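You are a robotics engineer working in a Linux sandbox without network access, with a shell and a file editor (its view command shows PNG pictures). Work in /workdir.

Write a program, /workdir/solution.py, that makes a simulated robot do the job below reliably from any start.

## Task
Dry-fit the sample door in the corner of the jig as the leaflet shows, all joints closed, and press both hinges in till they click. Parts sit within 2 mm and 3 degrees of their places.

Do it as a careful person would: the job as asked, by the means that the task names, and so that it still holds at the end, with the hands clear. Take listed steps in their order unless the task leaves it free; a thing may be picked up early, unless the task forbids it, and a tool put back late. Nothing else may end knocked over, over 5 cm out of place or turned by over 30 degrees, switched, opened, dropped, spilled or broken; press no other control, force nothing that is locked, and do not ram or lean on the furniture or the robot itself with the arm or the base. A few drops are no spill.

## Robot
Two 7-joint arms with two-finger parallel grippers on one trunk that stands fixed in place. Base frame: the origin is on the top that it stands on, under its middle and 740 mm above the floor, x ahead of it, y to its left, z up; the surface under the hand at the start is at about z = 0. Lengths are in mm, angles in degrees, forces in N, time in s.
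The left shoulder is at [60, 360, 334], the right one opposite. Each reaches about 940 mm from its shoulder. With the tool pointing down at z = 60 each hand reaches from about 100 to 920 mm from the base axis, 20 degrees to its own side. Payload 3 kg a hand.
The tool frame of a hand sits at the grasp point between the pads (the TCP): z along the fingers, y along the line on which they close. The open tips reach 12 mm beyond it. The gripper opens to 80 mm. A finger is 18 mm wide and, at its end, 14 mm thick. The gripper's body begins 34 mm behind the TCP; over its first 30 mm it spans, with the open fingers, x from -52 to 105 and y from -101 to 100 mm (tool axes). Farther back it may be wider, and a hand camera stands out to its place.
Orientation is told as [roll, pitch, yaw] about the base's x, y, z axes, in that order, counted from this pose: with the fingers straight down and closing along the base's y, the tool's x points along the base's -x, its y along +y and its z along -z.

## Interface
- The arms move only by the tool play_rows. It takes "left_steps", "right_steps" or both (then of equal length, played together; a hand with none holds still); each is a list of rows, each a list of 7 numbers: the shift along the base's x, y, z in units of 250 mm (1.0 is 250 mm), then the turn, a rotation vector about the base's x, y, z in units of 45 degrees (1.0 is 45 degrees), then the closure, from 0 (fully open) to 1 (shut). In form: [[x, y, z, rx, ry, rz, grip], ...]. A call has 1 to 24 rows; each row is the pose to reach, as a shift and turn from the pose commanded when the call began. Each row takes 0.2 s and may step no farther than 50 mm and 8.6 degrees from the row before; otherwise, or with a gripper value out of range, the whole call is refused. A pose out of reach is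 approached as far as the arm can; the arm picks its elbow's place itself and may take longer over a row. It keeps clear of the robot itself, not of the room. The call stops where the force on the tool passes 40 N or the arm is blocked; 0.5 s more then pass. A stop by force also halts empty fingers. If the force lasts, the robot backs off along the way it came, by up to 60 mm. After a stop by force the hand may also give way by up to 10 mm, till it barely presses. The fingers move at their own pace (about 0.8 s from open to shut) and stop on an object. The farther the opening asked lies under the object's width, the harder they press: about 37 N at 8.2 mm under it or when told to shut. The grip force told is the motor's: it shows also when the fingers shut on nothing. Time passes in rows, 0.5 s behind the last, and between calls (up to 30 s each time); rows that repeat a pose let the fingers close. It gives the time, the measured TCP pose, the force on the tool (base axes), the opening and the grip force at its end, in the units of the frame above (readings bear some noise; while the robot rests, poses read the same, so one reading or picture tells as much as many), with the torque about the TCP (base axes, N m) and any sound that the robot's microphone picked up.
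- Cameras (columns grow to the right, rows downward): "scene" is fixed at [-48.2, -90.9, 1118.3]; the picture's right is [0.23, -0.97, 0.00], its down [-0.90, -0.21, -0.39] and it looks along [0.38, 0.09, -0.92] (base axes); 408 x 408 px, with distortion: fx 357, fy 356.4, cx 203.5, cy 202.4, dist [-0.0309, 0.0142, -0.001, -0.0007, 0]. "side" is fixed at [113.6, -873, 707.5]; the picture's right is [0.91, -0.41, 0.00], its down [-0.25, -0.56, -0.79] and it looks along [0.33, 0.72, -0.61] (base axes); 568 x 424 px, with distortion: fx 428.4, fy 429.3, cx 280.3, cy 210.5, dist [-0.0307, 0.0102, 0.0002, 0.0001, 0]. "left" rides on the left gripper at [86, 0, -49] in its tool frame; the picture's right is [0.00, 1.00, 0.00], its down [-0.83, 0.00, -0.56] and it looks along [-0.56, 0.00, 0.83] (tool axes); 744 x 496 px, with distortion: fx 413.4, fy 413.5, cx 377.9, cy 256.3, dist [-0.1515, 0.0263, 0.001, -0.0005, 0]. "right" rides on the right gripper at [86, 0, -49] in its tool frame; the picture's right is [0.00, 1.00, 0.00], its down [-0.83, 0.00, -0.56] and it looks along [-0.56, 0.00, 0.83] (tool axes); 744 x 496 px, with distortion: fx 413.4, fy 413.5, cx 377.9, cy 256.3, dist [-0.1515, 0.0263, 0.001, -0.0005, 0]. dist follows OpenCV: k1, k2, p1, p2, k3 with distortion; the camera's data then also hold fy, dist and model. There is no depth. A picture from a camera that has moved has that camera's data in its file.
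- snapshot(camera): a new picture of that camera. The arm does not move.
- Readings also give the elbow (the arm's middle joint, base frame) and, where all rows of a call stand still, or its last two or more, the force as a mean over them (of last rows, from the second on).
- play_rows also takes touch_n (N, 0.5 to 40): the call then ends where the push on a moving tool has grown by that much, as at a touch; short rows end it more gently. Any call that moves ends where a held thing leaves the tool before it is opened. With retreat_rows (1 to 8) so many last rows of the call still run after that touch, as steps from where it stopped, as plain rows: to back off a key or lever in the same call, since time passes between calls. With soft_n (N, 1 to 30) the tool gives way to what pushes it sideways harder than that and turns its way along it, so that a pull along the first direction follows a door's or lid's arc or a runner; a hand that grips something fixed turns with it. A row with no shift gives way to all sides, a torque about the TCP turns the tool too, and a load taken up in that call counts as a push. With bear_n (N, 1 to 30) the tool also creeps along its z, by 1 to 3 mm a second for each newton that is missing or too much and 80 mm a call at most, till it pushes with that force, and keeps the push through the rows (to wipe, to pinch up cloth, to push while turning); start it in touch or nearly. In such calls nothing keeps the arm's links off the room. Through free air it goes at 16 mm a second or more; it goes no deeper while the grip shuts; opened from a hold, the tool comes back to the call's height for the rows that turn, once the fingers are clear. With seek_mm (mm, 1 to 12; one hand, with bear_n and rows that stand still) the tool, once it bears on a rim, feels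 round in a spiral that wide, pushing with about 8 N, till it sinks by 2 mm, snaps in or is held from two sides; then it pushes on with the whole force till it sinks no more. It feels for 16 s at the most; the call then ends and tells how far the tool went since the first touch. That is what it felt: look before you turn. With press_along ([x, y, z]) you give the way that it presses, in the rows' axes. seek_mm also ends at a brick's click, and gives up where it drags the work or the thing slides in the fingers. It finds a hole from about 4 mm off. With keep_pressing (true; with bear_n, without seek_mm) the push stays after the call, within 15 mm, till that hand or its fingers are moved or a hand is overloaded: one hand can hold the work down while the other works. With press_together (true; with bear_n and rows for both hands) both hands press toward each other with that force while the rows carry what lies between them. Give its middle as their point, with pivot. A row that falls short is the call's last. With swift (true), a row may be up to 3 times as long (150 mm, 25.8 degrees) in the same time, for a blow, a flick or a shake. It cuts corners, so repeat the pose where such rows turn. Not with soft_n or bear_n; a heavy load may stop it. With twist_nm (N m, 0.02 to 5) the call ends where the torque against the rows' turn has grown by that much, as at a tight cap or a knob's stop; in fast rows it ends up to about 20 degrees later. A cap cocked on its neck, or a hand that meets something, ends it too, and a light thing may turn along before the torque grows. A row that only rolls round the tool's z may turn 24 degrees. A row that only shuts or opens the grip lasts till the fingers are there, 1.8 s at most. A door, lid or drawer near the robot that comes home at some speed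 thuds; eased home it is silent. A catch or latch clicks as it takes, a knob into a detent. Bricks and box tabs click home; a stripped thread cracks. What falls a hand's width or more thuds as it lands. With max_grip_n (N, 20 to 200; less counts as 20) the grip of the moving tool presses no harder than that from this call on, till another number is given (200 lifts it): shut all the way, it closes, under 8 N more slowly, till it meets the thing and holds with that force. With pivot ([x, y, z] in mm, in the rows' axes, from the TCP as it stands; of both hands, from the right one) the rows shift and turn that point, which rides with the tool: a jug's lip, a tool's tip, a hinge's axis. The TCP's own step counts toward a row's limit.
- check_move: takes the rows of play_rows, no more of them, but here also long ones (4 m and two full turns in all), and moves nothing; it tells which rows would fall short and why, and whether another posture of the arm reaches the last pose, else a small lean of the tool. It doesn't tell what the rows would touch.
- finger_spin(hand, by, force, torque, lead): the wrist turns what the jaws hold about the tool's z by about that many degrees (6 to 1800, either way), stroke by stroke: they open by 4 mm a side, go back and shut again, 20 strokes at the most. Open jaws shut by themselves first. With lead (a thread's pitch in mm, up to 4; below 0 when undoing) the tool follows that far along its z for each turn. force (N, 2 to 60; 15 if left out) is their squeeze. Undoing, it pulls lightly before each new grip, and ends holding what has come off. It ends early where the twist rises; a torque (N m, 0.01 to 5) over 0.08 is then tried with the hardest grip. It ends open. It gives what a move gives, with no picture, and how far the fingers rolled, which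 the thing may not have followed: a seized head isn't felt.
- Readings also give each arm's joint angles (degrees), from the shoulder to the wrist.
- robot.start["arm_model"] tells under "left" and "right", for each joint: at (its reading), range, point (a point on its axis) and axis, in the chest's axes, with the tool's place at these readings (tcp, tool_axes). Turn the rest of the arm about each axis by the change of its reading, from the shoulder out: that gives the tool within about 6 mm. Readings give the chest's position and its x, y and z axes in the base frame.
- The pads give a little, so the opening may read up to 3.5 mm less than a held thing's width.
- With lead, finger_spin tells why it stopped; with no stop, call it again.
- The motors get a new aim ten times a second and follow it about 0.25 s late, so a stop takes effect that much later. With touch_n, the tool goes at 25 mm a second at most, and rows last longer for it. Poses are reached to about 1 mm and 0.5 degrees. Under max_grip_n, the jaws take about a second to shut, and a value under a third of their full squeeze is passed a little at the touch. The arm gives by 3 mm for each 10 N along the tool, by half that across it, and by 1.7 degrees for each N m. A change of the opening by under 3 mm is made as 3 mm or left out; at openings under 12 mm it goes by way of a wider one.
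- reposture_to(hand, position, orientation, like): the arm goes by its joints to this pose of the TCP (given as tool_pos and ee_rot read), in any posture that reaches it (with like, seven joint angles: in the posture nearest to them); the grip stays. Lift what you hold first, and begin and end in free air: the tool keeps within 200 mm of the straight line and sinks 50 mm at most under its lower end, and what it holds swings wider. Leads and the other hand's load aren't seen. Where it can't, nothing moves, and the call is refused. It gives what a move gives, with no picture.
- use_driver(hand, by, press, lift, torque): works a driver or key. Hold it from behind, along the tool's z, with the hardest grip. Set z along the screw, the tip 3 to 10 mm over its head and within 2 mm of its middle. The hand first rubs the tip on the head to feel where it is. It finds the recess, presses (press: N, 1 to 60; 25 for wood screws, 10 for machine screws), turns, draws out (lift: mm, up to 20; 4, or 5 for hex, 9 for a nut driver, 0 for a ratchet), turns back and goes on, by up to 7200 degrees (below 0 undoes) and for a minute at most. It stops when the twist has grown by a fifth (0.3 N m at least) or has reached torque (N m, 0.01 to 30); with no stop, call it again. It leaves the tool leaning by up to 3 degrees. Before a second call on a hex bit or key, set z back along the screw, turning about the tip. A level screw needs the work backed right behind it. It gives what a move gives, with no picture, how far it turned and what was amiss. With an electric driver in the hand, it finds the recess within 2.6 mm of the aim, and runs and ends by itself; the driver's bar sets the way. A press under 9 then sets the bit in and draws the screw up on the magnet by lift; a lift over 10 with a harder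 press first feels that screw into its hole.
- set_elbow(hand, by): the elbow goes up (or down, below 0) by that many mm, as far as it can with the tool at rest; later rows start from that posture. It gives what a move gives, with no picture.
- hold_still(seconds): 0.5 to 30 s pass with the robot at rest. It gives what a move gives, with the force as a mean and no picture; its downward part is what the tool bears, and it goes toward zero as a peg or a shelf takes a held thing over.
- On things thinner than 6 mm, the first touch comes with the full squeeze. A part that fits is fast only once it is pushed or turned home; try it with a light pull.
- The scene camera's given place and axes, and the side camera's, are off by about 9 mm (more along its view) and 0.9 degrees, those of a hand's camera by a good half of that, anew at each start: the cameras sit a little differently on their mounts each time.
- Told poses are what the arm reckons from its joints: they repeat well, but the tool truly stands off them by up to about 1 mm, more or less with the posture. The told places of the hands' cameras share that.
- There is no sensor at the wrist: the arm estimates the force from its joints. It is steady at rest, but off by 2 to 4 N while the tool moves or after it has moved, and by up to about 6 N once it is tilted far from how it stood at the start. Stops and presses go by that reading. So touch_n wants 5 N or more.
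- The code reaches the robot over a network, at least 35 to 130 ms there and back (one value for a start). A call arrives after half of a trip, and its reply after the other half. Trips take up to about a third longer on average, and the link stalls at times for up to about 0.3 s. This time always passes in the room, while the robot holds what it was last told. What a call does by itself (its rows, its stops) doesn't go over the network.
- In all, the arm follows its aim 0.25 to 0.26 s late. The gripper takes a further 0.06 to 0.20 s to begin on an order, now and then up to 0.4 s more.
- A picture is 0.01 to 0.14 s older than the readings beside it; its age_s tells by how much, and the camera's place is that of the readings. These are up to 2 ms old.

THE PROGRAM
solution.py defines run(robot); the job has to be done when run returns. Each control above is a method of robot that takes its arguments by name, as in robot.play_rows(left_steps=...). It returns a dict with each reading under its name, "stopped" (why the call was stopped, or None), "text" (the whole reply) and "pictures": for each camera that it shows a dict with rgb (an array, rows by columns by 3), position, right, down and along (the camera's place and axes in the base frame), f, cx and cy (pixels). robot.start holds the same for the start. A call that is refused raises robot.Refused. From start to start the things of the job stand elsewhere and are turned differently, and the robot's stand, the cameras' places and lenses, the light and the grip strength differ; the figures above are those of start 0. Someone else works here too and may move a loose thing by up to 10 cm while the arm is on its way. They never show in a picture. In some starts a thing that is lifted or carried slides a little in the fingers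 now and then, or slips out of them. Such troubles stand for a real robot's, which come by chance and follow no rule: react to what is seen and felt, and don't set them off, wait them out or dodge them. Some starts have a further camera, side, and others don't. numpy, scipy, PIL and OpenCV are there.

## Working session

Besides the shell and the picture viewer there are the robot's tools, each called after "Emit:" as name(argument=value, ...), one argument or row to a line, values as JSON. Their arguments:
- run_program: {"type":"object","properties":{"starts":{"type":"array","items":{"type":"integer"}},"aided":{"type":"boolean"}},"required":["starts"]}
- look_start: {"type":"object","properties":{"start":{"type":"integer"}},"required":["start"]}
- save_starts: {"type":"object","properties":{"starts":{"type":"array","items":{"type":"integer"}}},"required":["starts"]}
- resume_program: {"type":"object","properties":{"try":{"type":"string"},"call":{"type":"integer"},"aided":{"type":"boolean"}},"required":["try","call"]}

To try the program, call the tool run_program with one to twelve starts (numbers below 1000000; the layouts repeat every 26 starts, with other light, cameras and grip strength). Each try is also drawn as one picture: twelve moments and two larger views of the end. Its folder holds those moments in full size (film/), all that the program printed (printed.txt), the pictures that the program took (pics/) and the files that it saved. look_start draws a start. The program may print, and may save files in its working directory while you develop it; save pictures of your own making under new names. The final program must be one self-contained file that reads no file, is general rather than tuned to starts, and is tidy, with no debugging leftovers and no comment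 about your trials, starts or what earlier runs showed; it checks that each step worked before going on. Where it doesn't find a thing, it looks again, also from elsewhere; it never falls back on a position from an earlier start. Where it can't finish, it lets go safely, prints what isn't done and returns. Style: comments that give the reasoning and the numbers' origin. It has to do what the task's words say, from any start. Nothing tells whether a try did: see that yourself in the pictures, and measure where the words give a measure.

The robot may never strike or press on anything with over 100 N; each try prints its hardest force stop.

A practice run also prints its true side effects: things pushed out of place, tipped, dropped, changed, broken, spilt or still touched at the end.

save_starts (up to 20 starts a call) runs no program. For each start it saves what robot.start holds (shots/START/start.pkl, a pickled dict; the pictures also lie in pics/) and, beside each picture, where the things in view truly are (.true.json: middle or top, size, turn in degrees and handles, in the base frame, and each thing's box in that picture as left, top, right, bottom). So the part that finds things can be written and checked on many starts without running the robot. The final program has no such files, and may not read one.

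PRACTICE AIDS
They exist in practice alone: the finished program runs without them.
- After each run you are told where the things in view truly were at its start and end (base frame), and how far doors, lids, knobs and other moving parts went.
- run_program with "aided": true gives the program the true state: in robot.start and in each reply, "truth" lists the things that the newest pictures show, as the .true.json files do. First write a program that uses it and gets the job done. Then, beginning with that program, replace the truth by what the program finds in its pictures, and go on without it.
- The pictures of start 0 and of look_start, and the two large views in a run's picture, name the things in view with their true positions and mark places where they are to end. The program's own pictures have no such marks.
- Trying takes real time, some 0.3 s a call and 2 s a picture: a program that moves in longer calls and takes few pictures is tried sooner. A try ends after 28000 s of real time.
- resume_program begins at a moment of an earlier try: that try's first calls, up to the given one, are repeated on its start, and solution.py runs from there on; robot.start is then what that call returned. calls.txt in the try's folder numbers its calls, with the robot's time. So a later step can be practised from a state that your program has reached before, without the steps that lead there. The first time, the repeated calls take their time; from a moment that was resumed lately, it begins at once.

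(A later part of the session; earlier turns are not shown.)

```bash
cd /workdir; cat dev/p3_things.py dev/p4_shop.py
```

```text
# ---------------------------------------------------------------------------------------------
# The things. All sizes were measured in calibrated hand-camera pictures.
# ---------------------------------------------------------------------------------------------

# The jig's frame has its origin on the table under the inner corner; x runs along the side
# fence (toward the robot), y along the back fence (to the right).
JIG_TOP, BATTEN_TOP, FENCE_TOP = 12.0, 18.6, 22.0
JIG_BODIES = [Prism.box(66, 192, 87, 103, JIG_TOP, BATTEN_TOP),
              Prism.box(66, 192, 202, 218, JIG_TOP, BATTEN_TOP),
              Prism.box(-22, 0, -22, 335, 0, FENCE_TOP), Prism.box(0, 284, -22, 0, 0, FENCE_TOP),
              Prism.box(0, 284, 0, 335, 0, JIG_TOP)]
# Only edges that stand against what lies behind them are used; the board is darker than the table.
JIG = Shape(RED, JIG_BODIES, [
    JIG_BODIES[0].edges(8, "t"), JIG_BODIES[1].edges(8, "t"),
    JIG_BODIES[2].edges(10, "t", sides=(1,)), JIG_BODIES[3].edges(10, "t", sides=(2,)),
    JIG_BODIES[4].edges(12, "t", sides=(1, 2))], outlines=range(5), dark=(4,))

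# The leaflet is an A3 card that leans back behind the jig: x along its foot, y up its face.
LEAFLET_BODY = Prism.box(-210, 210, 0, 297, -1, 0)
LEAFLET = Shape(BLUE, [], [LEAFLET_BODY.edges(10, "t", sides=(side,)) for side in (0, 1, 3)])
LEAFLET_SLOPE = 63.0


class Kind:
    """A kind of part: its shape, its bounding box, some points at its core that no joint reaches
    (their mean is its centre of mass), and the ways it may rest on a level face."""

    def __init__(self, name, shape, low, high, core, rests, laid_out_on=0.0):
        self.name, self.shape, self.core, self.rests, self.laid_out_on = name, shape, core, rests, laid_out_on
        self.low, self.high = vec(*low), vec(*high)
        self.length, self.width, self.thick = self.high - self.low
        self.middle, self.corners = (self.low + self.high) / 2, corners(low, high)
        self.outline = np.vstack([self.middle + (self.corners - self.middle) * (share, 1, 1) for share in (1, 0.5)])
        self.body = Prism.box(low[0], high[0], low[1], high[1], low[2], high[2])
        self.skin = np.vstack([body.edges(self.length / 25, "tb", True)[:, :3] for body in shape.bodies])
        self.centre = np.mean(core, 0)

    def lowest(self, pose):
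        """The height of its lowest point."""
        return pose(self.skin)[:, 2].min()


def board(name, length, width, drops, laid_out_on=0.0):
    """A board's frame lies in the middle of its top face, x along it, its groove toward -y. Seen
    from the side, its paint ends at one of the depths `drops`; the last is its thickness."""
    thick = drops[-1]
    body = Prism.box(-length / 2, length / 2, -width / 2, width / 2, -thick, 0)
    shape = Shape(BLUE, [body], [body.edges(4, "t", sides=(side,)) for side in range(4)], drops=drops, firm=60)
    core = [(x * (length / 2 - 16), y * (width / 2 - 13), -thick / 2) for x in np.linspace(-1, 1, 21) for y in (-1, 0, 1)]
    return Kind(name, shape, (-length / 2, -width / 2, -thick), (length / 2, width / 2, 0), core,
                [Pose.flat(0, 0, thick, 0)], laid_out_on)


FRAME_DROPS = 0, 6.3, 9, 19                 # the top, the groove or tenon, the fence, the bottom
BORED_STILE, PLAIN_STILE = (board(name, 305, 57, FRAME_DROPS) for name in ("bored stile", "plain stile"))
RAIL = board("rail", 143, 57, FRAME_DROPS)  # without its tenons, which add 9 mm at each end
SLAT = board("slat", 209, 39.5, (0, 6), laid_out_on=12)
DOOR_TOP, PANEL_TOP = JIG_TOP + RAIL.thick, BATTEN_TOP + SLAT.thick

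# A hinge's frame: origin under the flange on the cup's axis, z up its arm, dowels toward -y.
CUP_DEPTH, ARM_WIDTH, ARM_MIDDLE, ARM_TOP = 11.5, 17.4, 11.7, 71.7
HINGE_BODIES = [
    Prism([(-7.8, 4.6), (7.8, 4.6), (8.7, 5.5), (8.7, 18), (7.8, 18.9), (-7.8, 18.9), (-8.7, 18),
           (-8.7, 5.5)], 14.7, ARM_TOP),
    Prism([(-31.8, -14.2), (31.8, -14.2), (31.8, 3.3), (16.3, 18), (-16.3, 18), (-31.8, 3.3)], 1.5, 2.7),
    Prism.round(0, 0, 17.4, -9.8, 1.7), Prism.round(-24, -6, 4, -9.3, 1.7, 12),
    Prism.round(24, -6, 4, -9.3, 1.7, 12), Prism.box(-6.9, 6.9, 3.1, 13.2, 2.7, 14.7),
    Prism.round(0, 0, 14, -CUP_DEPTH, -9.8, 8)]     # arm, flange, cup, dowels, link, the cup's taper


def marking(patch, face):
    """The rim of a flat patch that lies on the x, y plane of the frame `face`."""
    rows = patch.edges(2.5, "t")
    return np.c_[face(rows[:, :3]), rows[:, 3:6] @ face.R.T, rows[:, 9:] @ face.R.T, 0 * rows[:, :3]]


def hinge_shape(*markings):
    return Shape(ANY, HINGE_BODIES, [
        np.vstack([HINGE_BODIES[0].edges(4, "tb", sides=(0, 2, 4, 6)), HINGE_BODIES[0].edges(4, "", True)]),
        np.vstack([HINGE_BODIES[1].edges(4), HINGE_BODIES[5].edges(3, "", True)]),
        np.vstack([body.edges(3.5, "b", True) for body in HINGE_BODIES[2:5]]), np.vstack(markings),
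        Prism.box(-8.3, 8.3, 5, 18.5, 14.7, ARM_TOP).edges(4, "tb", True)], outlines=range(4), creases=(4,))


# Besides its outline, a hinge shows a dark pocket in its flange. Two dark spots on its arm are not
# flat, so they serve only from the one side from which the camera sees a hinge in the fingers.
POCKET = marking(Prism.box(-10.65, 10.65, -12.2, 13.8, 0, 0), Pose.flat(0, 0, 2.7, 0))
SPOTS = [marking(Prism.round(0, z, 3.8, 0, 0, 10), Pose((0, 4.6, 0), turn(0, 90))) for z in (32.6, 55.3)]
HINGE_SHAPE, HELD_HINGE = hinge_shape(POCKET), hinge_shape(POCKET, *SPOTS)
# It rests on the cup's rim and the arm's tip, stands on the cup, or lies on the arm's back.
HINGE = Kind("hinge", HINGE_SHAPE, (-32, -17.4, -CUP_DEPTH), (32, 19, ARM_TOP), [(0, 6, 20)],
             [Pose((0, 0, z), turn(0, tilt)) for z, tilt in ((17.5, 107.5), (CUP_DEPTH, 0), (18.9, -90))])

# The bores of one hinge, in the frame of the hinge that sits in them.
BORES = Shape(BLUE, [], [Prism.round(x, y, radius, -12, 0, sides).edges(9, "t", inward=True) for x, y, radius, sides
                         in ((0, 0, 17.75, 48), (-24, -6, 4.35, 12), (24, -6, 4.35, 12))])
SEATS = [Pose((x, 6, 0), np.eye(3)) for x in (-90, 90)]     # on the bored stile

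# ---------------------------------------------------------------------------------------------
# Looking around: the jig, the cameras' calibration and the whereabouts of the parts
# ---------------------------------------------------------------------------------------------

JIG_MIDDLE = vec(135, 160, JIG_TOP)
DOOR_CORNERS = corners((-10, -10, DOOR_TOP), (270, 320, DOOR_TOP))
JIG_CORNERS = corners((-22, -22, JIG_TOP), (284, 335, JIG_TOP))
AREA = vec(-280, -420), vec(440, 740)       # the clear table round the jig, in the jig's frame
BENCH_EDGE = -272.0                         # behind the table; its top is at 160, with tools on it
SURVEY = [(260, -170), (30, -170), (-90, 500), (170, 500)]
LOOK_FLOOR = DOOR_TOP + HINGE.thick + 6      # a hinge that has gone astray may stand on the door
FLOORS = 0, JIG_TOP, BATTEN_TOP, PANEL_TOP, DOOR_TOP        # what a dropped part may lie on
LEANS = vec(*itertools.product(*[np.sinh(np.linspace(-2.4, 2.4, 21)) * 4.6] * 2, [0]))     # finer near level
NEEDED = {BORED_STILE: 1, PLAIN_STILE: 1, RAIL: 2, SLAT: 4, HINGE: 2}


class Thing:
    """A part, and its poses in the jig's frame when first seen and when last seen or set down."""

    def __init__(self, kind, pose):
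        self.kind, self.home, self.pose = kind, pose, pose
        self.groove_known = kind not in (RAIL, PLAIN_STILE)     # bores lie away from the groove

    def distance(self, points):
        return self.kind.body.distance(self.pose.inverse()(points))


def patch(middle, half_x, half_y):
    return middle + corners((-half_x, -half_y, 0), (half_x, half_y, 0))


def on_jig(point):
    return JIG_BODIES[4].distance(vec(*point[:2], 5)) < 0


class Shop:
    """The two arms, what they have seen, and the looking that keeps this up to date."""

    def __init__(self, robot):
        self.robot, self.room = robot, Room()
        self.arms = [Arm(robot, name, self.room) for name in ("left", "right")]
        self.arms[0].other, self.arms[1].other = self.arms[::-1]
        self.busy = None                    # the arm at work; the other one is parked
        self.loose, self.fitted = [], []
        self.target = None                  # the part that is being fitted
        self.setbacks = 0                   # on the present part; each makes choices vary more
        self.whim = np.random.default_rng(0)

    def park(self, arm, floor=LOOK_FLOOR):
        """High up at the arm's own side, above anything that stands on the table."""
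        self.mark_hinges()
        arm.travel([arm.frame.inverse() * Pose((330, 600 * arm.side, 400), tool_axes(40 * arm.side))], floor)
        arm.parked = arm.joints

    def use(self, arm):
        if self.busy not in (None, arm):
            self.park(self.busy)
        self.busy = arm

    def choose(self, options, arms=None, further=None):
        """Of options (penalty, groups of poses, anything), the one that an arm does most easily,
        as (arm, option). The poses of a group are reached from one another by rows. `further` adds
        a cost of up to 20 that is slow to work out, so it is asked only of the best few."""
        self.mark_hinges()
        ranked, bound = [], np.inf
        penalties = [option[0] + self.whim.uniform(0, 2 * self.setbacks) for option in options]
        for penalty, option in sorted(zip(penalties, options), key=lambda pair: pair[0]):
            for arm in arms or self.arms:
                cost = penalty + (1.5 if self.busy not in (None, arm) else 0.0)
                for poses in option[1]:
                    # A stretched arm gives way more, and reaches across the other one's place.
                    cost += max(0, np.linalg.norm((arm.frame(poses[0].p) - arm.shoulder)[:2]) - 520) / 70
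                    cost += arm.cost(poses) if cost < bound else np.inf
                if cost < bound:
                    ranked.append((cost, arm, option))
                    bound = min(bound, cost + (20 if further else 0))
        best, least = None, np.inf
        for cost, arm, option in sorted(ranked, key=lambda item: item[0])[:30]:
            cost += min(further(arm, option), 20) if further and cost < least else 0
            if cost < least:
                best, least = (arm, option), cost
        if best is None:
            raise OutOfReach("no arm reaches there")
        return best

    # -- taking pictures ----------------------------------------------------------------------

    def snap(self, arm):
        return View(self.robot.snapshot(camera=arm.name)["pictures"][arm.name], arm)

    def look(self, points, eyes, arms=None, floor=LOOK_FLOOR):
        """A picture of `points` from one of the places `eyes`; the earlier ones are preferred."""
        options = []
        for (rank, eye), yaw, pitch in itertools.product(enumerate(eyes), range(0, 360, 30), (0, 16, 32)):
            axes = tool_axes(yaw, pitch)
            x, y, z = ((points - eye) @ axes @ CAMERA_AXES).T
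            # 1 is the picture's border, or the row where the fingers begin.
            off = max(np.abs(x / z).max() / 0.9, np.abs(y / z + 0.14).max() / 0.47)
            tool = Pose(eye - axes @ CAMERA_AT, axes)
            if z.min() > 0 and off < 1.5 and tool(FINGER_TIPS)[:, 2].min() > min(floor, LOOK_FLOOR):
                options.append((0.8 * min(rank, 1) + off ** 2 + 15 * max(0, off - 1), [[tool]]))
        arm, (_, (poses,)) = self.choose(options, arms)
        self.use(arm)
        arm.travel(poses, floor)
        return self.snap(arm)

    def look_down(self, points, height, arms=None, floor=LOOK_FLOOR):
        middle = points.mean(0)
        eyes = [vec(*middle[:2], 0) + vec(x, y, 1) * height
                for x, y in ((0, 0), (0.3, 0), (-0.3, 0), (0, 0.3), (0, -0.3))]
        return self.look(points, eyes, arms, floor)

    def others(self, thing):
        return [other for other in self.loose + self.fitted if other is not thing]

    def covers(self, but=None):
        """Bodies that may hide edges: the jig's and those of the fitted parts."""
        return ([(Pose.flat(0, 0, 0, 0), body) for body in JIG_BODIES[2:4]]
                + [(thing.pose, thing.kind.body) for thing in self.fitted if thing is not but])

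    def anchor(self, view, thing=None):
        """Re-seat a picture on the jig that it shows: this takes the arm's own error of up to a
        millimetre out of what is measured in it."""
        covers = self.covers()[2:] + ([(thing.pose, thing.kind.body)] if thing else [])
        fit = Fit(JIG, Pose.flat(0, 0, 0, 0), [view], (2, 2, 0, 0, 0, 0.5), covers, (4, 3, 2, 2))
        if fit.share > 0.6:
            view.told = fit.pose.inverse() * view.told

    # -- getting ready ------------------------------------------------------------------------

    def jig_in(self, views, low, high, yaw):
        (score, pose), = Plan(views, low, high, 4.0).search(JIG, Pose.flat(0, 0, 0, 0), yaw + np.arange(-30, 31, 3), 1)
        return pose if score > 0.25 else None

    def find_jig(self):
        """The jig's rough pose in the base frame: from the fixed camera, or else by the hands."""
        views = [View(self.robot.snapshot(camera="scene")["pictures"]["scene"])]
        for y in (200, -200, 550, -550, None):
            jig = self.jig_in(views, (-50, -1000), (900, 1000), 180)
            if jig:
                return jig
            if y:
                views.append(self.look_down(patch(vec(380, y, 0), 150, 250), 480, floor=340))
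        raise Trouble("the jig is nowhere to be seen")

    def mark_room(self, frame, foot, half_width):
        """Tell the arms about the leaflet, whose struts stand 80 mm in from its sides, and to keep
        above whatever is beyond the clear area."""
        card, face = Pose((0, 0, 0), turn(0, LEAFLET_SLOPE)), (turn(0, LEAFLET_SLOPE) @ UP, (0, -3, 0))
        self.room.set_box("card", frame * foot * card, (-half_width, -3, -7), (half_width, 302, 3))
        self.room.set_box("struts", frame * foot, (80 - half_width, -3, 0), (half_width - 80, 180, 270), [face])
        self.room.set_box("bench", frame, (-900, -900, 0), (BENCH_EDGE, 1500, 165))
        self.room.set_box("tools", frame, (-900, -900, 0), (BENCH_EDGE - 50, 1500, 330))
        self.room.set_box("beside", frame, (-900, AREA[1][1], 0), (200, 1500, 270))

    def close_views(self, arm, jig, ways):
        """Pictures of the jig, taken in the best of some ways (penalty, yaw, asides): the hand is
        turned by `yaw` and aimed at each of the points `asides` mm off the jig's middle."""
        options = []
        for (penalty, yaw, asides), height in itertools.product(ways, (190, 240)):
            axes = tool_axes(180 + yaw)
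            back = axes @ (CAMERA_AXES[:, 2] * height / CAMERA_AXES[2, 2] + CAMERA_AT)
            options.append((penalty + height / 200,
                            [[Pose(jig(JIG_MIDDLE + (0, aside, 0)) - back, axes)] for aside in asides]))
        views = []
        for poses in self.choose(options, [arm])[1][1]:
            arm.travel(poses, 110)
            views.append(self.snap(arm))
        return views

    def calibrate(self, arm):
        """A hand camera sits up to 15 mm and a degree off its told place. Two views side by side, the
        further apart the better, tell the jig's turn from the camera's; more with the hand turned
        different ways then tell the jig's place from the camera's."""
        overview = self.look_down(JIG_CORNERS, 340, [arm])
        jig = self.jig_in([overview], (-130, -130), (400, 450), 0)
        if jig is None:
            raise Trouble(f"the {arm.name} camera does not see the jig")
        both = dict(reaches=(24, 14, 8, 4, 2, 2), mount=arm.mount)
        fit = Fit(JIG, jig, [overview], **both)
        pairs = [(abs(yaw) / 5 + (280 - left - right) / 6, yaw, (right, -left))
                 for yaw, left, right in itertools.product(range(-60, 61, 15), *[(140, 110, 70, 20)] * 2)
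                 if left + right > 130]
        views = self.close_views(arm, fit.pose, pairs)
        fit = Fit(JIG, fit.pose, views, (0, 0, 0, 0, 0, 10), **both)
        for yaw in (-65, -120, 65, 120):
            try:
                views += self.close_views(arm, fit.pose, [(less / 10, yaw * (1 - less / 100), [0]) for less in (0, 20, 40)])
            except Trouble:
                continue
            fit = Fit(JIG, fit.pose, views, (20, 20, 0, 0, 0, 0), **both)
        if len(views) < 5 or fit.share < 0.7:
            raise Trouble(f"the {arm.name} camera could not be calibrated")
        arm.shift_frame(fit.pose)

    def find_leaflet(self):
        points = corners((-50, -110, 0), (-170, 420, 240))[[0, 2, 5, 7]]
        view = self.look(points, [vec(x, 155, 380) for x in (130, 60, 200)])
        rest = Pose((0, 0, 0), turn(0, LEAFLET_SLOPE))
        (_, pose), = Plan([view], (-320, -220), (20, 530), 4.0).search(LEAFLET, rest, range(78, 103, 2), 1)
        fit = Fit(LEAFLET, pose, [view], covers=self.covers())
        if fit.share > 0.5 and fit.slack < 1.5:
            self.mark_room(view.arm.frame, fit.pose * rest.inverse(), 213)

    def get_ready(self):
        for arm in self.arms:
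            arm.move(arm.aim.shifted(UP * max(1, 400 - arm.aim.p[2])), 40)
            arm.parked = arm.joints
        for arm in self.arms:
            self.park(arm, 340)
        jig = self.find_jig()
        # Until the leaflet has been seen, a broad strip behind the back fence is kept clear.
        self.mark_room(jig, Pose.flat(-10, 160, 0, 90), 300)
        for arm in self.arms:
            arm.shift_frame(jig)
        for arm in list(self.arms):
            for attempt in range(3):
                try:
                    self.calibrate(arm)
                    break
                except Trouble:
                    arm.mount[:] = 0
            else:
                self.arms.remove(arm)       # the jig is out of this arm's reach
        if not self.arms:
            raise Trouble("neither hand camera could be calibrated")
        self.mark_room(self.arms[0].frame, Pose.flat(-40, 157, 0, 90), 270)
        self.find_leaflet()

    # -- finding parts ------------------------------------------------------------------------

    def bore_side(self, pose, views):
        """+1 or -1 if a stile has bores on that side of its middle line, 0 if it is plain."""
        spots = {side: pose([(x + dx, 18 * side, 0) for x in (-90, 90) for dx in (-5, 0, 5)]) for side in (1, -1)}
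        plain = pose([(x, 0, 0) for x in range(-140, 141, 10)])
        view = max(views, key=lambda view: view.sees(view.project(plain)).sum() - abs(view.camera.p[2]) / 1e3)
        for side, points in spots.items():
            points = points[view.sees(view.project(points))]
            if len(points) and np.median(view.warmth(points)) > np.median(view.warmth(plain)) + 0.25:
                return side
        return 0

    def settle(self, kind, pose, things, table):
        """How a part would lie if it were let down at `pose` onto the jig and `things`: in the lean of
        up to 25 degrees that puts its centre clearly lowest. It is not borne by what it overlaps
        by no more than the pose's error or, among boards, the depth of a joint."""
        centre, error = pose(kind.centre), 1.5 + kind.length / 100
        spins = Rotation.from_rotvec(LEANS @ turn(2, pose.yaw).T, degrees=True).as_matrix()
        points = centre + (pose(kind.skin) - centre) @ spins.transpose(0, 2, 1)
        under = np.full(points.shape[:2], table)
        supports = [(Pose.flat(0, 0, 0, 0), body, error) for body in JIG_BODIES]
        supports += [(thing.pose, thing.kind.body, error + 10 * (kind is not HINGE))
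                     for thing in things if thing.kind is not HINGE]
        for place, body, overlap in supports:
            if body.beside(place.inverse()(centre)) < kind.length * 0.9:
                over = body.beside(place.inverse()(points)) < -overlap
                under = np.maximum(under, over * (place.p[2] + body.top))
        lifts = (under - points[..., 2]).max(1)
        best = (lifts + np.linalg.norm(LEANS, axis=1) * kind.length / 1500).argmin()
        axes = spins[best] @ pose.R
        return Pose(centre + UP * lifts[best] - axes @ kind.centre, axes)

    def sightings(self, kind, plan, floors, known):
        """Likely poses of a kind of part that lies on one of the heights `floors`, best first,
        leaving out the places of the things `known`. One picture does not tell a near thing from a
        far one well, so a match counts only at about the height at which the thing would rest."""
        yaws = range(0, 360, 6) if kind is HINGE else range(0, 180, 3)
        found, covers = [], self.covers()
        for rest, floor in itertools.product(kind.rests, floors):
            for score, match in plan.search(kind.shape, rest.shifted(UP * floor), yaws, 8):
                if score < 0.2:
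                    break
                pose = self.settle(kind, match, known, kind.laid_out_on * (floor > 0))
                if abs(pose(kind.centre) - match(kind.centre))[2] > 6.5:
                    continue
                if kind is HINGE:           # it is small, so views from afar only blur the verdict
                    view = max(plan.views, key=lambda view: len(kind.shape.samples(pose, view, covers))
                               / np.linalg.norm(view.camera.p - pose.p))
                    fit = best_fit(kind.shape, around(pose, 3, 3), [view], covers=covers, reaches=(4, 3, 2))
                else:
                    fit = Fit(kind.shape, pose, plan.views, covers=covers, reaches=(6, 4, 2))
                # An upright hinge shows few edges from above, so it matches more easily by chance.
                found.append((score * fit.worth * (0.7 if kind is HINGE and rest.R[2, 2] > 0.9 else 1), fit.pose))
        things = []                         # a board is worth about 1, a hinge 0.4, chance edges 0.15
        for worth, pose in sorted(found, key=lambda item: -item[0]):
            side = self.bore_side(pose, plan.views) if kind in (BORED_STILE, PLAIN_STILE) else 0
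            if (worth > 0.15 and bool(side) == (kind is BORED_STILE)
                    and all(other.distance(pose(kind.middle)) > 3 for other in known + things)):
                things.append(Thing(kind, pose * Pose.flat(0, 0, 0, 180 * (side < 0))))
        return things

    def survey(self, height=380):
        """Look over the whole table, and list the loose parts afresh."""
        views = []
        for x, y in SURVEY:
            try:
                views.append(self.look_down(patch(vec(x, y, 0), 120, 220), height))
            except Trouble:
                continue
        self.loose = []
        plan = Plan(views, *AREA, 2.5)
        for kind, count in NEEDED.items():
            count -= sum(thing.kind is kind for thing in self.fitted)
            if count:
                self.loose += self.sightings(kind, plan, [kind.laid_out_on], self.others(None))[:count]

    def mark_hinges(self):
        """Hinges are the only parts tall enough to be in the way of a hand."""
        for name in ("target", *range(NEEDED[HINGE])):
            self.room.solids.pop(name, None)
        for k, thing in enumerate(thing for thing in self.loose + self.fitted if thing.kind is HINGE):
            self.room.set_box("target" if thing is self.target else k, self.arms[0].frame * thing.pose,
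                              HINGE.low, HINGE.high)

    def possible(self, thing, pose):
        """Whether a pose keeps a thing out of the table, the jig and the fitted parts."""
        bodies = JIG_BODIES + [other for other in self.fitted if other is not thing]
        return thing.kind.lowest(pose) > -3 and all(body.distance(pose(thing.kind.core)).min() > -1 for body in bodies)

    def measure(self, thing, views, partly=False):
        """Fit a thing near its known pose; True, and the pose is kept, if it is really there.
        It is taken to rest as before unless another height or tilt fits clearly better. A picture
        that shows it only `partly` can confirm its pose, but not move it far."""
        kind, covers = thing.kind, self.covers(thing)
        level = best_fit(kind.shape, around(thing.pose, 4, 12 if kind is HINGE else 4), views, ON_TABLE, covers)
        best, pose = level, level.pose
        if level.worth < 1.1:
            roll = 5 if kind is HINGE or len(views) > 1 else 0.5
            free = Fit(kind.shape, pose, views, (10, 10, 10, roll, 5, 5), covers, axes=pose.R)
            if free.worth > level.worth + 0.1 and free.share > 0.62 and self.possible(thing, free.pose):
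                best = free
                if np.abs(free.pose(kind.corners) - pose(kind.corners))[:, 2].max() > 4.8:
                    pose = free.pose
        # Metal shows its edges less well; an upright hinge's flange all but hides its cup.
        share, worst = (0.78, 0.45) if kind is not HINGE else (0.47, 0.25 if pose.R[2, 2] < 0.9 else -1)
        pinned = level.slack < 1.6 or partly and np.linalg.norm(pose.p - thing.pose.p) < 6
        seen = best.share > share and best.worst > worst and pinned and self.possible(thing, pose)
        if not seen and not partly and kind is not HINGE and level.share > 0.3:
            # A dropped board may lean on something. That is believed only if nearly every edge agrees.
            guesses = [level.pose * Pose((x, 0, 0), turn(0, roll)) for roll in (0, 25, -25) for x in (-4, 4)]
            leaning = best_fit(kind.shape, guesses, views, (10, 10, 10, 10, 5, 5), covers, axes=level.pose.R)
            pose = leaning.pose
            seen = leaning.worth > 1.1 and leaning.slack < 2.5 and self.possible(thing, pose)
        if seen:
            thing.pose = pose
        return seen

    def look_at(self, thing):
        points = thing.pose(thing.kind.corners)
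        middle = points.mean(0)
        height = 195 if thing.kind is HINGE else 260
        view = self.look_down(points + (JIG_MIDDLE - middle) * (0.3, 0.3, 0) * on_jig(middle), height)
        if on_jig(middle):
            self.anchor(view, thing)
        return view

    def observe(self, thing):
        """Bring a thing's pose up to date, searching for it if it is not where it was."""
        try:
            there = self.measure(thing, [self.look_at(thing)])
        except OutOfReach:                  # it was last known in mid-air
            there = False
        if not there:
            self.search(thing)
        if not thing.groove_known:
            self.find_groove(thing)

    def search(self, thing):
        """Look for a thing that was moved or dropped: round its last place, then further out."""
        last, kind = thing.pose, thing.kind
        height = 400 + self.whim.uniform(-60, 40) * bool(self.setbacks)
        for x, y in [last.p[:2], JIG_MIDDLE[:2], *SURVEY]:
            try:
                view = self.look_down(patch(vec(x, y, 0), 150, 220), height)
            except Trouble:
                continue
            # On the door's white paint, a hinge shows only by thin lines.
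            plan = Plan([view], np.maximum(AREA[0], (x - 300, y - 340)), np.minimum(AREA[1], (x + 300, y + 340)),
                        1.5 if kind is HINGE else 2.5)
            for found in self.sightings(kind, plan, FLOORS, self.others(thing))[:3]:
                try:
                    close = self.look_at(found)
                except Trouble:
                    continue
                if self.measure(found, [close]) or self.measure(found, [view, close]):
                    thing.pose = found.pose
                    if not found.groove_known:      # from above it looks the same either way round
                        turned = wrap(found.pose.yaw - last.yaw)
                        thing.pose = found.pose * Pose.flat(0, 0, 0, 180 * (abs(turned) > 90))
                        thing.groove_known &= np.linalg.norm(found.pose.p - last.p) < 15
                    return
        raise Trouble(f"a {kind.name} is nowhere to be seen")

    def shows_groove(self, thing, side):
        """Look at one long side of a board at a slant. A groove is a band of bare wood between two
        painted ones, warmer than both by 0.25 or more. None if that side is not to be seen."""
        face = side * thing.kind.width / 2
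        bands = vec(*[[(x, face, z) for x in range(-60, 61, 5)] for z in (-3, -10.5, -16)])
        eyes = [thing.pose((x, face + side * out, out * 1.2)) for out in (105, 160) for x in (0, 50, -50, 100, -100)]
        try:
            view = self.look(thing.pose(bands[0]), eyes, floor=DOOR_TOP + 10)
        except Trouble:
            return None
        seen = Thing(thing.kind, thing.pose)
        if not self.measure(seen, [view], partly=True):
            return None
        points = seen.pose(bands)
        shown = view.sees(view.project(points)).all(0)
        for place, body in self.covers(thing) + [(t.pose, t.kind.body) for t in self.loose if t is not thing]:
            shown &= ~body.hides(place.inverse()(points[2]), place.inverse()(view.camera.p), 0)
        if shown.sum() < 8:
            return None
        upper, middle, lower = np.median(view.warmth(points[:, shown] + UP * vec(-2, 0, 2)[:, None, None, None]), 2).T
        return (middle - np.maximum(upper, lower)).max() > 0.15

    def find_groove(self, thing):
        """Turn a board's frame so that -y is its grooved side. Only a groove that was seen settles
        this; a plain side gives a guess, which is checked once the board lies on the jig."""
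        guess = -1
        for side in sorted((-1, 1), key=lambda side: -side * thing.pose.R[0, 1]):
            grooved = self.shows_groove(thing, side)
            if grooved is not None:
                guess = side if grooved else -side
            if grooved:
                thing.groove_known = True
                break
        thing.pose = thing.pose * Pose.flat(0, 0, 0, 90 + 90 * guess)
```

```bash
cd /workdir; sed -n 1,340p dev/p5_job.py
```

```text
# ---------------------------------------------------------------------------------------------
# The job
# ---------------------------------------------------------------------------------------------

HOVER = 75.0                # above a grip: the camera then sees a board's sides and one end
CARRY_FLOOR = DOOR_TOP + 14                 # what is carried stays above this
TOUCH = 9.0                 # N; safely over the 2 to 6 N by which the force reading drifts
HARDEST_PRESS = 32.0        # N; a push fit needs up to 25 N, and the robot stops itself at 40 N
ATTEMPTS = 8                # looks at one part before the whole door is looked at again
PATIENCE = 12               # setbacks on one part before the job is given up
ROUNDS = 70                 # looks at the whole door; eleven do if nothing goes wrong
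NEAR, NEAR_ENOUGH = 0.8, 1.4                # mm aimed for and mm accepted, of the 2 mm allowed
SHALLOW = 4.6               # fingers that hold the frame no deeper than this pass over the slats
PANEL_MIDDLE = vec(128.5, 152.5, PANEL_TOP)


class Step:
    """One part of the leaflet's sequence. `place` is its pose in the finished door. It is laid
    down at the offset `way[0]` from there and slid along the further offsets. An offset below zero
    lies beyond a stop: the arm gives 1.5 mm for 10 N, so the joint is closed with about 10 N."""

    def __init__(self, name, kind, x, y, yaw, way):
        self.name, self.kind, self.way = name, kind, np.array(way, float)
        self.place = Pose.flat(x, y, PANEL_TOP if kind is SLAT else DOOR_TOP, yaw)

    def at(self, offset):
        return self.place.shifted((*offset, 0))

    def error(self, pose):
        """Offset (x, y, z) of a pose from the place, and its turn in degrees."""
        return pose.p - self.place.p, wrap(pose.yaw - self.place.yaw, 180 if self.kind is SLAT else 360)

    def off(self, pose, limit):
        """Whether a pose is off by over `limit` along x and along y. Where a fence or a groove's
        bottom stops the part, a little beyond is the camera's error. A slat that stands a little
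        proud is left to the second rail."""
        offset, yaw = self.error(pose)
        stopped = (self.way[-1] < 0) | (self.kind is SLAT)
        off = (offset[:2] > (limit, 2.5 if self.kind is SLAT else limit)) | (offset[:2] < -np.maximum(limit, 2 * stopped))
        off[0] |= abs(yaw) > limit or abs(offset[2]) > 1.5
        return off

    def in_line(self, pose):
        """Whether a part lies so that it may be caught in a joint. Along its length it may have been
        shoved by a hand's width."""
        offset, yaw = self.error(pose)
        furthest = self.way[0] + 12 + 95 * np.abs(self.place.R[:2, 0])
        return (offset[:2] > -12).all() and (offset[:2] < furthest).all() and abs(wrap(yaw, 180)) < 10

    def under_way(self, pose):
        """Whether a part lies where it can be slid home from. The last slat may have tipped over
        the battens' ends."""
        offset, yaw = self.error(pose)
        return self.in_line(pose) and (offset > (-3, -3, -5)).all() and offset[2] < 2.5 and abs(yaw) < 8


# The door is 257 by 305 mm, with the 40 mm slats centred in it. The grooves are a good millimetre
# deeper than the slats need, so the slats and the second rail are set by measure and not against a
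# stop. Slats are laid a finger's thickness apart; the last one must still touch the battens.
STEPS = ([Step("bored stile", BORED_STILE, 28.5, 152.5, 90, [(4.5, 14), (1, 4), (-1.5, -1.5)]),
          Step("first rail", RAIL, 128.5, 28.5, 180, [(23, 12), (14, -0.3), (-1.5, -1.2)])]
         + [Step(f"slat {k + 1}", SLAT, 68.6 + 40.15 * k, 152.4, 90, [(gap, 20), (gap, 0)])
            for k, gap in enumerate((27, 23, 23, 19.5))]
         + [Step("second rail", RAIL, 128.5, 276.5, 0, [(23, 25), (13, 17), (0.4, 17), (0.4, 0), (-1.2, 0)]),
            Step("plain stile", PLAIN_STILE, 228.5, 152.5, -90, [(29, 12), (16, -0.3), (-2, -1.2)])])


def hover(pose):
    return above(pose, HOVER)


def load_of(thing, grip):
    """Points of a held thing, in tool axes. It may swivel between the pads, so it is taken to reach
    as far as it would with 20 degrees either way; soon after that it meets the hand's body."""
    outline = grip.inverse()(thing.kind.outline)
    return np.vstack([outline @ turn(1, swivel) for swivel in (-20, 20)])


def lifted(pose, load):
    return above(pose, max(40, CARRY_FLOOR + 8 - pose(with_tips(load))[:, 2].min()))


def pinch(x, depth, yaw, pitch):
    """A grip across a board, in the board's frame, with the tips `depth` under its top face."""
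    lowest = TIP * math.cos(math.radians(pitch)) + FINGER_WIDTH / 2 * abs(math.sin(math.radians(pitch)))
    return Pose((x, 0, lowest - depth), tool_axes(yaw, pitch))


def tipped(thing):
    return thing.pose.R[2, 2] < math.cos(math.radians(4))


def arm_way(hinge):
    """The heading in which a lying hinge's arm points."""
    return math.degrees(math.atan2(hinge.R[1, 2], hinge.R[0, 2]))


def lying_grip(hinge, along, heading, pitch, lowest):
    """A grip on a lying hinge's arm, `along` mm from the flange, in the hinge's frame. The heading
    counts from the way the arm points; the TCP stays `lowest` above the floor."""
    point = hinge((0, ARM_MIDDLE, along))
    point[2] = max(point[2], HINGE.lowest(hinge) + lowest)
    return hinge.inverse() * Pose(point, tool_axes(arm_way(hinge) + heading, pitch))


def tilted_grip(hinge):
    """The hand leans over the arm's tip by 47 degrees: its body then just clears the floor."""
    return lying_grip(hinge, ARM_TOP - 13, 0, 47, 18)


def wing_grip(hinge, side, heading, pitch):
    """A grip on a lying hinge from a dowel's end to the flange's face, clear of the cup. The
    hand's long side then lies along the hinge, which suits one that lies close by the leaflet."""
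    point = hinge((28.5 * side, -3, -3.3))
    point[2] = HINGE.lowest(hinge) + 15 + abs(pitch) / 12
    return hinge.inverse() * Pose(point, tool_axes(arm_way(hinge) + heading, pitch))


def upright_grip(heading, pitch):
    """From above. At the heading 90 the camera sees the flange and, past it, the bores."""
    return Pose((0, ARM_MIDDLE, ARM_TOP - 13), tool_axes(heading, pitch))


class Joiner(Shop):
    """Puts the door together. Each part is looked at, the action that its state calls for is
    done, and it is looked at again, until it lies in its place."""

    def __init__(self, robot):
        super().__init__(robot)
        self.held = None                    # the thing in the busy hand, and the grip on it
        self.bumps = []                     # where the fingers met something unknown on this part
        self.closed = False                 # whether the last look showed every joint closed

    @property
    def boards(self):
        return [thing for thing in self.fitted if thing.kind is not HINGE]

    # -- gripping -----------------------------------------------------------------------------

    def finger_room(self, thing, tool, width):
        """How far each finger may open beyond `width` and still be as far off the neighbours;
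        0 if it would come down on one, or on the table."""
        for spare in (4, 3, 2.2, 1.6):
            points = tool([(x, side * (width / 2 + y), TIP - z) for side in (1, -1) for x in (-9, 0, 9)
                           for y in np.linspace(2, FINGER_THICK + 2 * spare, 4) for z in (0, 5, 10)])
            if min(points[:, 2].min(), *(body.distance(points).min() for body in self.others(thing) + JIG_BODIES)) > 0:
                return spare
        return 0

    def grip_option(self, thing, grip, width, penalty, goal, askew=0):
        """An option for `choose`: gripping a thing across `width` and bringing it to the pose
        `goal`. Jaws that come `askew` turn the thing to themselves as they shut."""
        tool = Pose(thing.pose(grip.p), turn(2, askew) @ thing.pose.R @ grip.R)
        span = width
        if thing.kind is HINGE:
            span = 16 + (width + 24 * abs(math.sin(math.radians(askew)))) / math.cos(math.radians(askew))
        spare = self.finger_room(thing, tool, span)
        penalty += (4 - spare) ** 2 + 6 * sum(np.linalg.norm(tool.p - bump) < 19 for bump in self.bumps)
        return (penalty, [[hover(pose), pose] for pose in (tool, goal * grip)],
                thing.pose.inverse() * tool, grip, width, span + 2 * max(spare, 1.5))

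    def close_on(self, arm, thing, grip, width, opening):
        """Take a last look from just above a thing, come down to a grip with the jaws at `opening`,
        shut them and check the width held. The tips feel their way from above its top."""
        arm.set_gap(FULL_GAP)
        if not self.measure(thing, [self.snap(arm)], partly=True):
            raise Trouble(f"the {thing.kind.name} is not where it was")
        tool = thing.pose * grip
        arm.closure = 1 - opening / FULL_GAP
        top = max(DOOR_TOP, thing.pose(thing.kind.corners)[:, 2].max())
        arm.go(above(tool, max(20, top + 5 + TIP - tool.p[2])), settle=1)
        if arm.move(tool, 10, touch_n=TOUCH):
            self.bumps.append(tool.p)
            raise Trouble("the fingers met something on their way down")
        arm.set_gap(0)
        if not width - 6 < arm.gap < width + 2:
            raise Trouble("the grip missed")

    def take(self, thing, options):
        """Grip a thing in the best of some ways. The posture is chosen with the way to its goal in
        mind. Returns the arm, the grip and where the hand is to bring it."""
        def way_on(arm, option):
            _, ((over, tool), (_, put)), _, grip, _, _ = option
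            load = load_of(thing, grip)
            start, end = max(over, lifted(tool, load), key=lambda pose: pose.p[2]), lifted(put, load)
            return arm.glide(start, end, arm.choices([start, tool]), arm.choices([end, put]), CARRY_FLOOR, load)

        arm, option = self.choose(options, further=lambda arm, option: way_on(arm, option)[0])
        _, (poses, (_, put)), approach, grip, width, opening = option
        _, chain = way_on(arm, option)
        self.use(arm)
        arm.travel(poses, like=None if chain is None else chain[0])
        self.close_on(arm, thing, approach, width, opening)
        return arm, grip, put

    def carry(self, arm, thing, grip, put):
        """Lift what the hand grips and bring it over `put`: gliding low if the arm can, so that it
        does not fall far if it slips, and else by any free way."""
        load, self.held = load_of(thing, grip), (thing, grip)
        arm.go(lifted(arm.aim, load), 12)
        poses = [lifted(put, load), put, hover(put)]
        _, chain = arm.glide(arm.aim, poses[0], (np.zeros(1), arm.joints[None]), arm.choices(poses), CARRY_FLOOR, load)
        if chain is None or not arm.follow(chain[1:], CARRY_FLOOR - 4, load):
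            arm.travel(poses, CARRY_FLOOR, load)
        if arm.gap < 5:
            raise Trouble(f"the {thing.kind.name} has slipped out")

    def set_down(self, arm, put, press):
        """Lower what is held till it lies. It may have slid down in the fingers by some mm."""
        arm.go(above(put, 20), 12)
        if not arm.move(above(put, 6), 4, touch_n=TOUCH):
            arm.move(above(put, -press), 1.5, touch_n=TOUCH)
        if arm.pose.p[2] > put.p[2] + 8:
            raise Trouble("something is in the way where a part is to be set down")

    def let_go(self, arm, spare):
        self.held = None
        arm.set_gap(min(FULL_GAP, arm.gap + 1 + 2 * spare))
        arm.go(above(arm.aim, 12), 12)
        arm.go(above(arm.aim, HOVER - 12), 35)

    def recover(self):
        """After a setback: put down what is still held, right where it is, and rise clear."""
        self.setbacks += 1
        arm = self.busy
        if self.held:
            thing, grip = self.held
            arm.set_gap(0)                  # if it has slipped out, the fingers may still be closing
            if arm.gap > 5 and arm.force[2] < TOUCH:
                lowest = (arm.pose * grip.inverse())(thing.kind.corners)[:, 2].min()
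                arm.move(above(arm.aim, -lowest - 3), 3, touch_n=TOUCH)
            thing.pose, self.held = arm.pose * grip.inverse(), None
        if arm.closure > 0.99 and arm.gap > 2:
            arm.set_gap(min(FULL_GAP, arm.gap + 6))
        arm.move(above(arm.aim, max(5, LOOK_FLOOR + TIP + 5 - arm.aim.p[2])), 20)

    # -- boards -------------------------------------------------------------------------------

    def draw_out(self, arm, thing, step):
        """If the gripped part lies in or near its place, open its joints the way they close."""
        offset = step.error(thing.pose)[0][:2]
        if step.in_line(thing.pose):
            for stop in step.way[::-1]:
                arm.move(arm.aim.shifted((*np.maximum(0, stop - offset), 0)), 3, touch_n=20)
                offset = np.maximum(offset, stop)

    def drag_cost(self, thing, shift):
        """How poor a shift along the table is as a way to make a board easy to grip. It should meet
        nothing, and end with room at its sides, well inside the table and away from the shoulders."""
        kind, frame = thing.kind, self.arms[0].frame
        rim, goal = thing.pose(kind.shape.points - UP * kind.thick / 3), thing.pose.shifted(shift)
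        swept = np.vstack([rim + shift * share for share in np.linspace(0.1, 1, 10)])
        cost = np.linalg.norm(shift) / 50 + 10 * (not self.finger_room(thing, goal * pinch(0, 5, 0, 0), kind.width + 10))
        for body in self.others(thing) + JIG_BODIES:
            if body.distance(swept).min() < min(0, body.distance(rim).min()) - 1:
                cost += 8 if body in self.loose else 30
        before, during = (self.room.distance(frame(points), True).min() for points in (rim, swept))
        cost += 30 * (during < min(10, before)) + np.abs(goal.p[:2] - np.clip(goal.p[:2], *WELL_INSIDE)).sum() / 30
        return cost + sum(max(0, 260 - np.linalg.norm((frame(goal.p) - arm.shoulder)[:2])) for arm in self.arms) / 10

    def drag(self, thing):
        """Where there is no room to grip a board, the shut fingers bear on its top with some 15 N
        and slide it out. The stroke is brisk: on a slow one they creep over the paint."""
        shifts = [turn(2, way)[:, 0] * far for way in range(0, 360, 30) for far in (30, 60, 100, 150)]
        shifts = sorted(((self.drag_cost(thing, shift), shift) for shift in shifts), key=lambda pair: pair[0])[:16]
        options = []
        for x, heading, pitch in itertools.product((0, -0.2, 0.2, -0.4, 0.4), range(0, 360, 30), (0, 20, 40, 55)):
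            start = thing.pose * pinch(x * thing.kind.length, 0, heading, pitch)
            if any(np.isfinite(arm.cost([start])) for arm in self.arms):
                options += [(cost + abs(x) * 12 + pitch / 15,
                             [[above(start, 30), start, start.shifted(shift), above(start.shifted(shift), 30)]])
                            for cost, shift in shifts]
        arm, (_, (poses,)) = self.choose(options)
        _, start, end, _ = poses
        self.use(arm)
        arm.travel(poses)
        arm.closure = 1.0
        arm.go(above(start, 12), settle=3)
        if not arm.move(above(start, -12), 1.5, touch_n=TOUCH):
            raise Trouble(f"the {thing.kind.name} is not under the fingers")
        arm.move(above(arm.aim, -4), 2)
        arm.move(arm.aim.shifted(end.p - start.p), 14)
        thing.pose = thing.pose.shifted((arm.pose.p - start.p) * (1, 1, 0))
        arm.go(above(arm.aim, 34), 20)

    def board_options(self, thing, step, goals):
        """Grips on a board for which the fingers have room, with the poses `goals` to bring it to.
        The frame's parts are held by their top 8 mm, so that the fingers clear fence and battens.
        A board that is held off its middle tends to swivel, but one right under a shoulder is
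        reached only near an end."""
        kind, options = thing.kind, []
        for goal, x, yaw, pitch in itertools.product(goals, (0, -15, 15, -30, 30, -45, 45, -60, 60, -80, 80),
                                                     (0, 180), (0, 12, -10, 18, 24, 34, -20)):
            if kind is not SLAT:
                depth = SHALLOW if step.in_line(thing.pose) else 8
            elif x * goal.R[1, 0] > 70:     # here and near the middle, the fingers miss rest and battens
                x, depth = math.copysign(87, x), 8.5
            else:
                depth = 8.5 if abs(x) <= 15 else 5
            spot = thing.pose((x, 0, 0))
            grip = pinch(x, min(depth, spot[2] - JIG_TOP * on_jig(spot) - 1), yaw, pitch)
            if abs(x) < kind.length / 2 - 10 and self.finger_room(thing, thing.pose * grip, kind.width):
                penalty = abs(pitch) / 5 + min(abs(x) / 12, 4) + abs(x) / 60 + 3 * (depth < 8)
                options.append(self.grip_option(thing, grip, kind.width, penalty, goal))
        return options

    def move_board(self, thing, step, goal, flips):
        """Carry a board to a pose, either way round if it `flips`, and set it down without letting go."""
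        goals = [goal * Pose.flat(0, 0, 0, 180 * k) for k in range(1 + flips)]
        try:
            arm, grip, put = self.take(thing, self.board_options(thing, step, goals))
        except OutOfReach:
            self.drag(thing)
            raise Trouble(f"the {thing.kind.name} had to be dragged out first") from None
        self.draw_out(arm, thing, step)
        self.loosen(thing)
        self.carry(arm, thing, grip, put)
        self.set_down(arm, put, 0.5)
        return arm, grip

    def lay(self, thing, step):
        """Bring a board to the jig. A slat goes on into the rail's groove before it is let go, since
        the last one would tip off the battens' ends."""
        arm, grip = self.move_board(thing, step, step.at(step.way[0]), step.kind is SLAT)
        if step.kind is SLAT:
            arm.move(arm.aim.shifted((*(step.way[1] - step.way[0]), 0)), 3, touch_n=TOUCH)
        laid = arm.pose * grip.inverse()
        thing.pose = Pose.flat(*laid.p[:2], step.place.p[2], laid.yaw)
        self.let_go(arm, 1.5 if step.kind is SLAT else 2.2)

    def take_out(self, thing, step):
        """Undo a step: draw the part out the way it went in, and put it back where it was found."""
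        arm, grip = self.move_board(thing, step, thing.home, True)
        thing.pose = Pose.flat(*thing.home.p, (arm.pose * grip.inverse()).yaw)
        self.let_go(arm, 2.2)

    def slide(self, thing, step, trim):
        """Slide a part of the frame home. If it is out by more than a little, a joint may have jammed,
        so it is drawn open first."""
```

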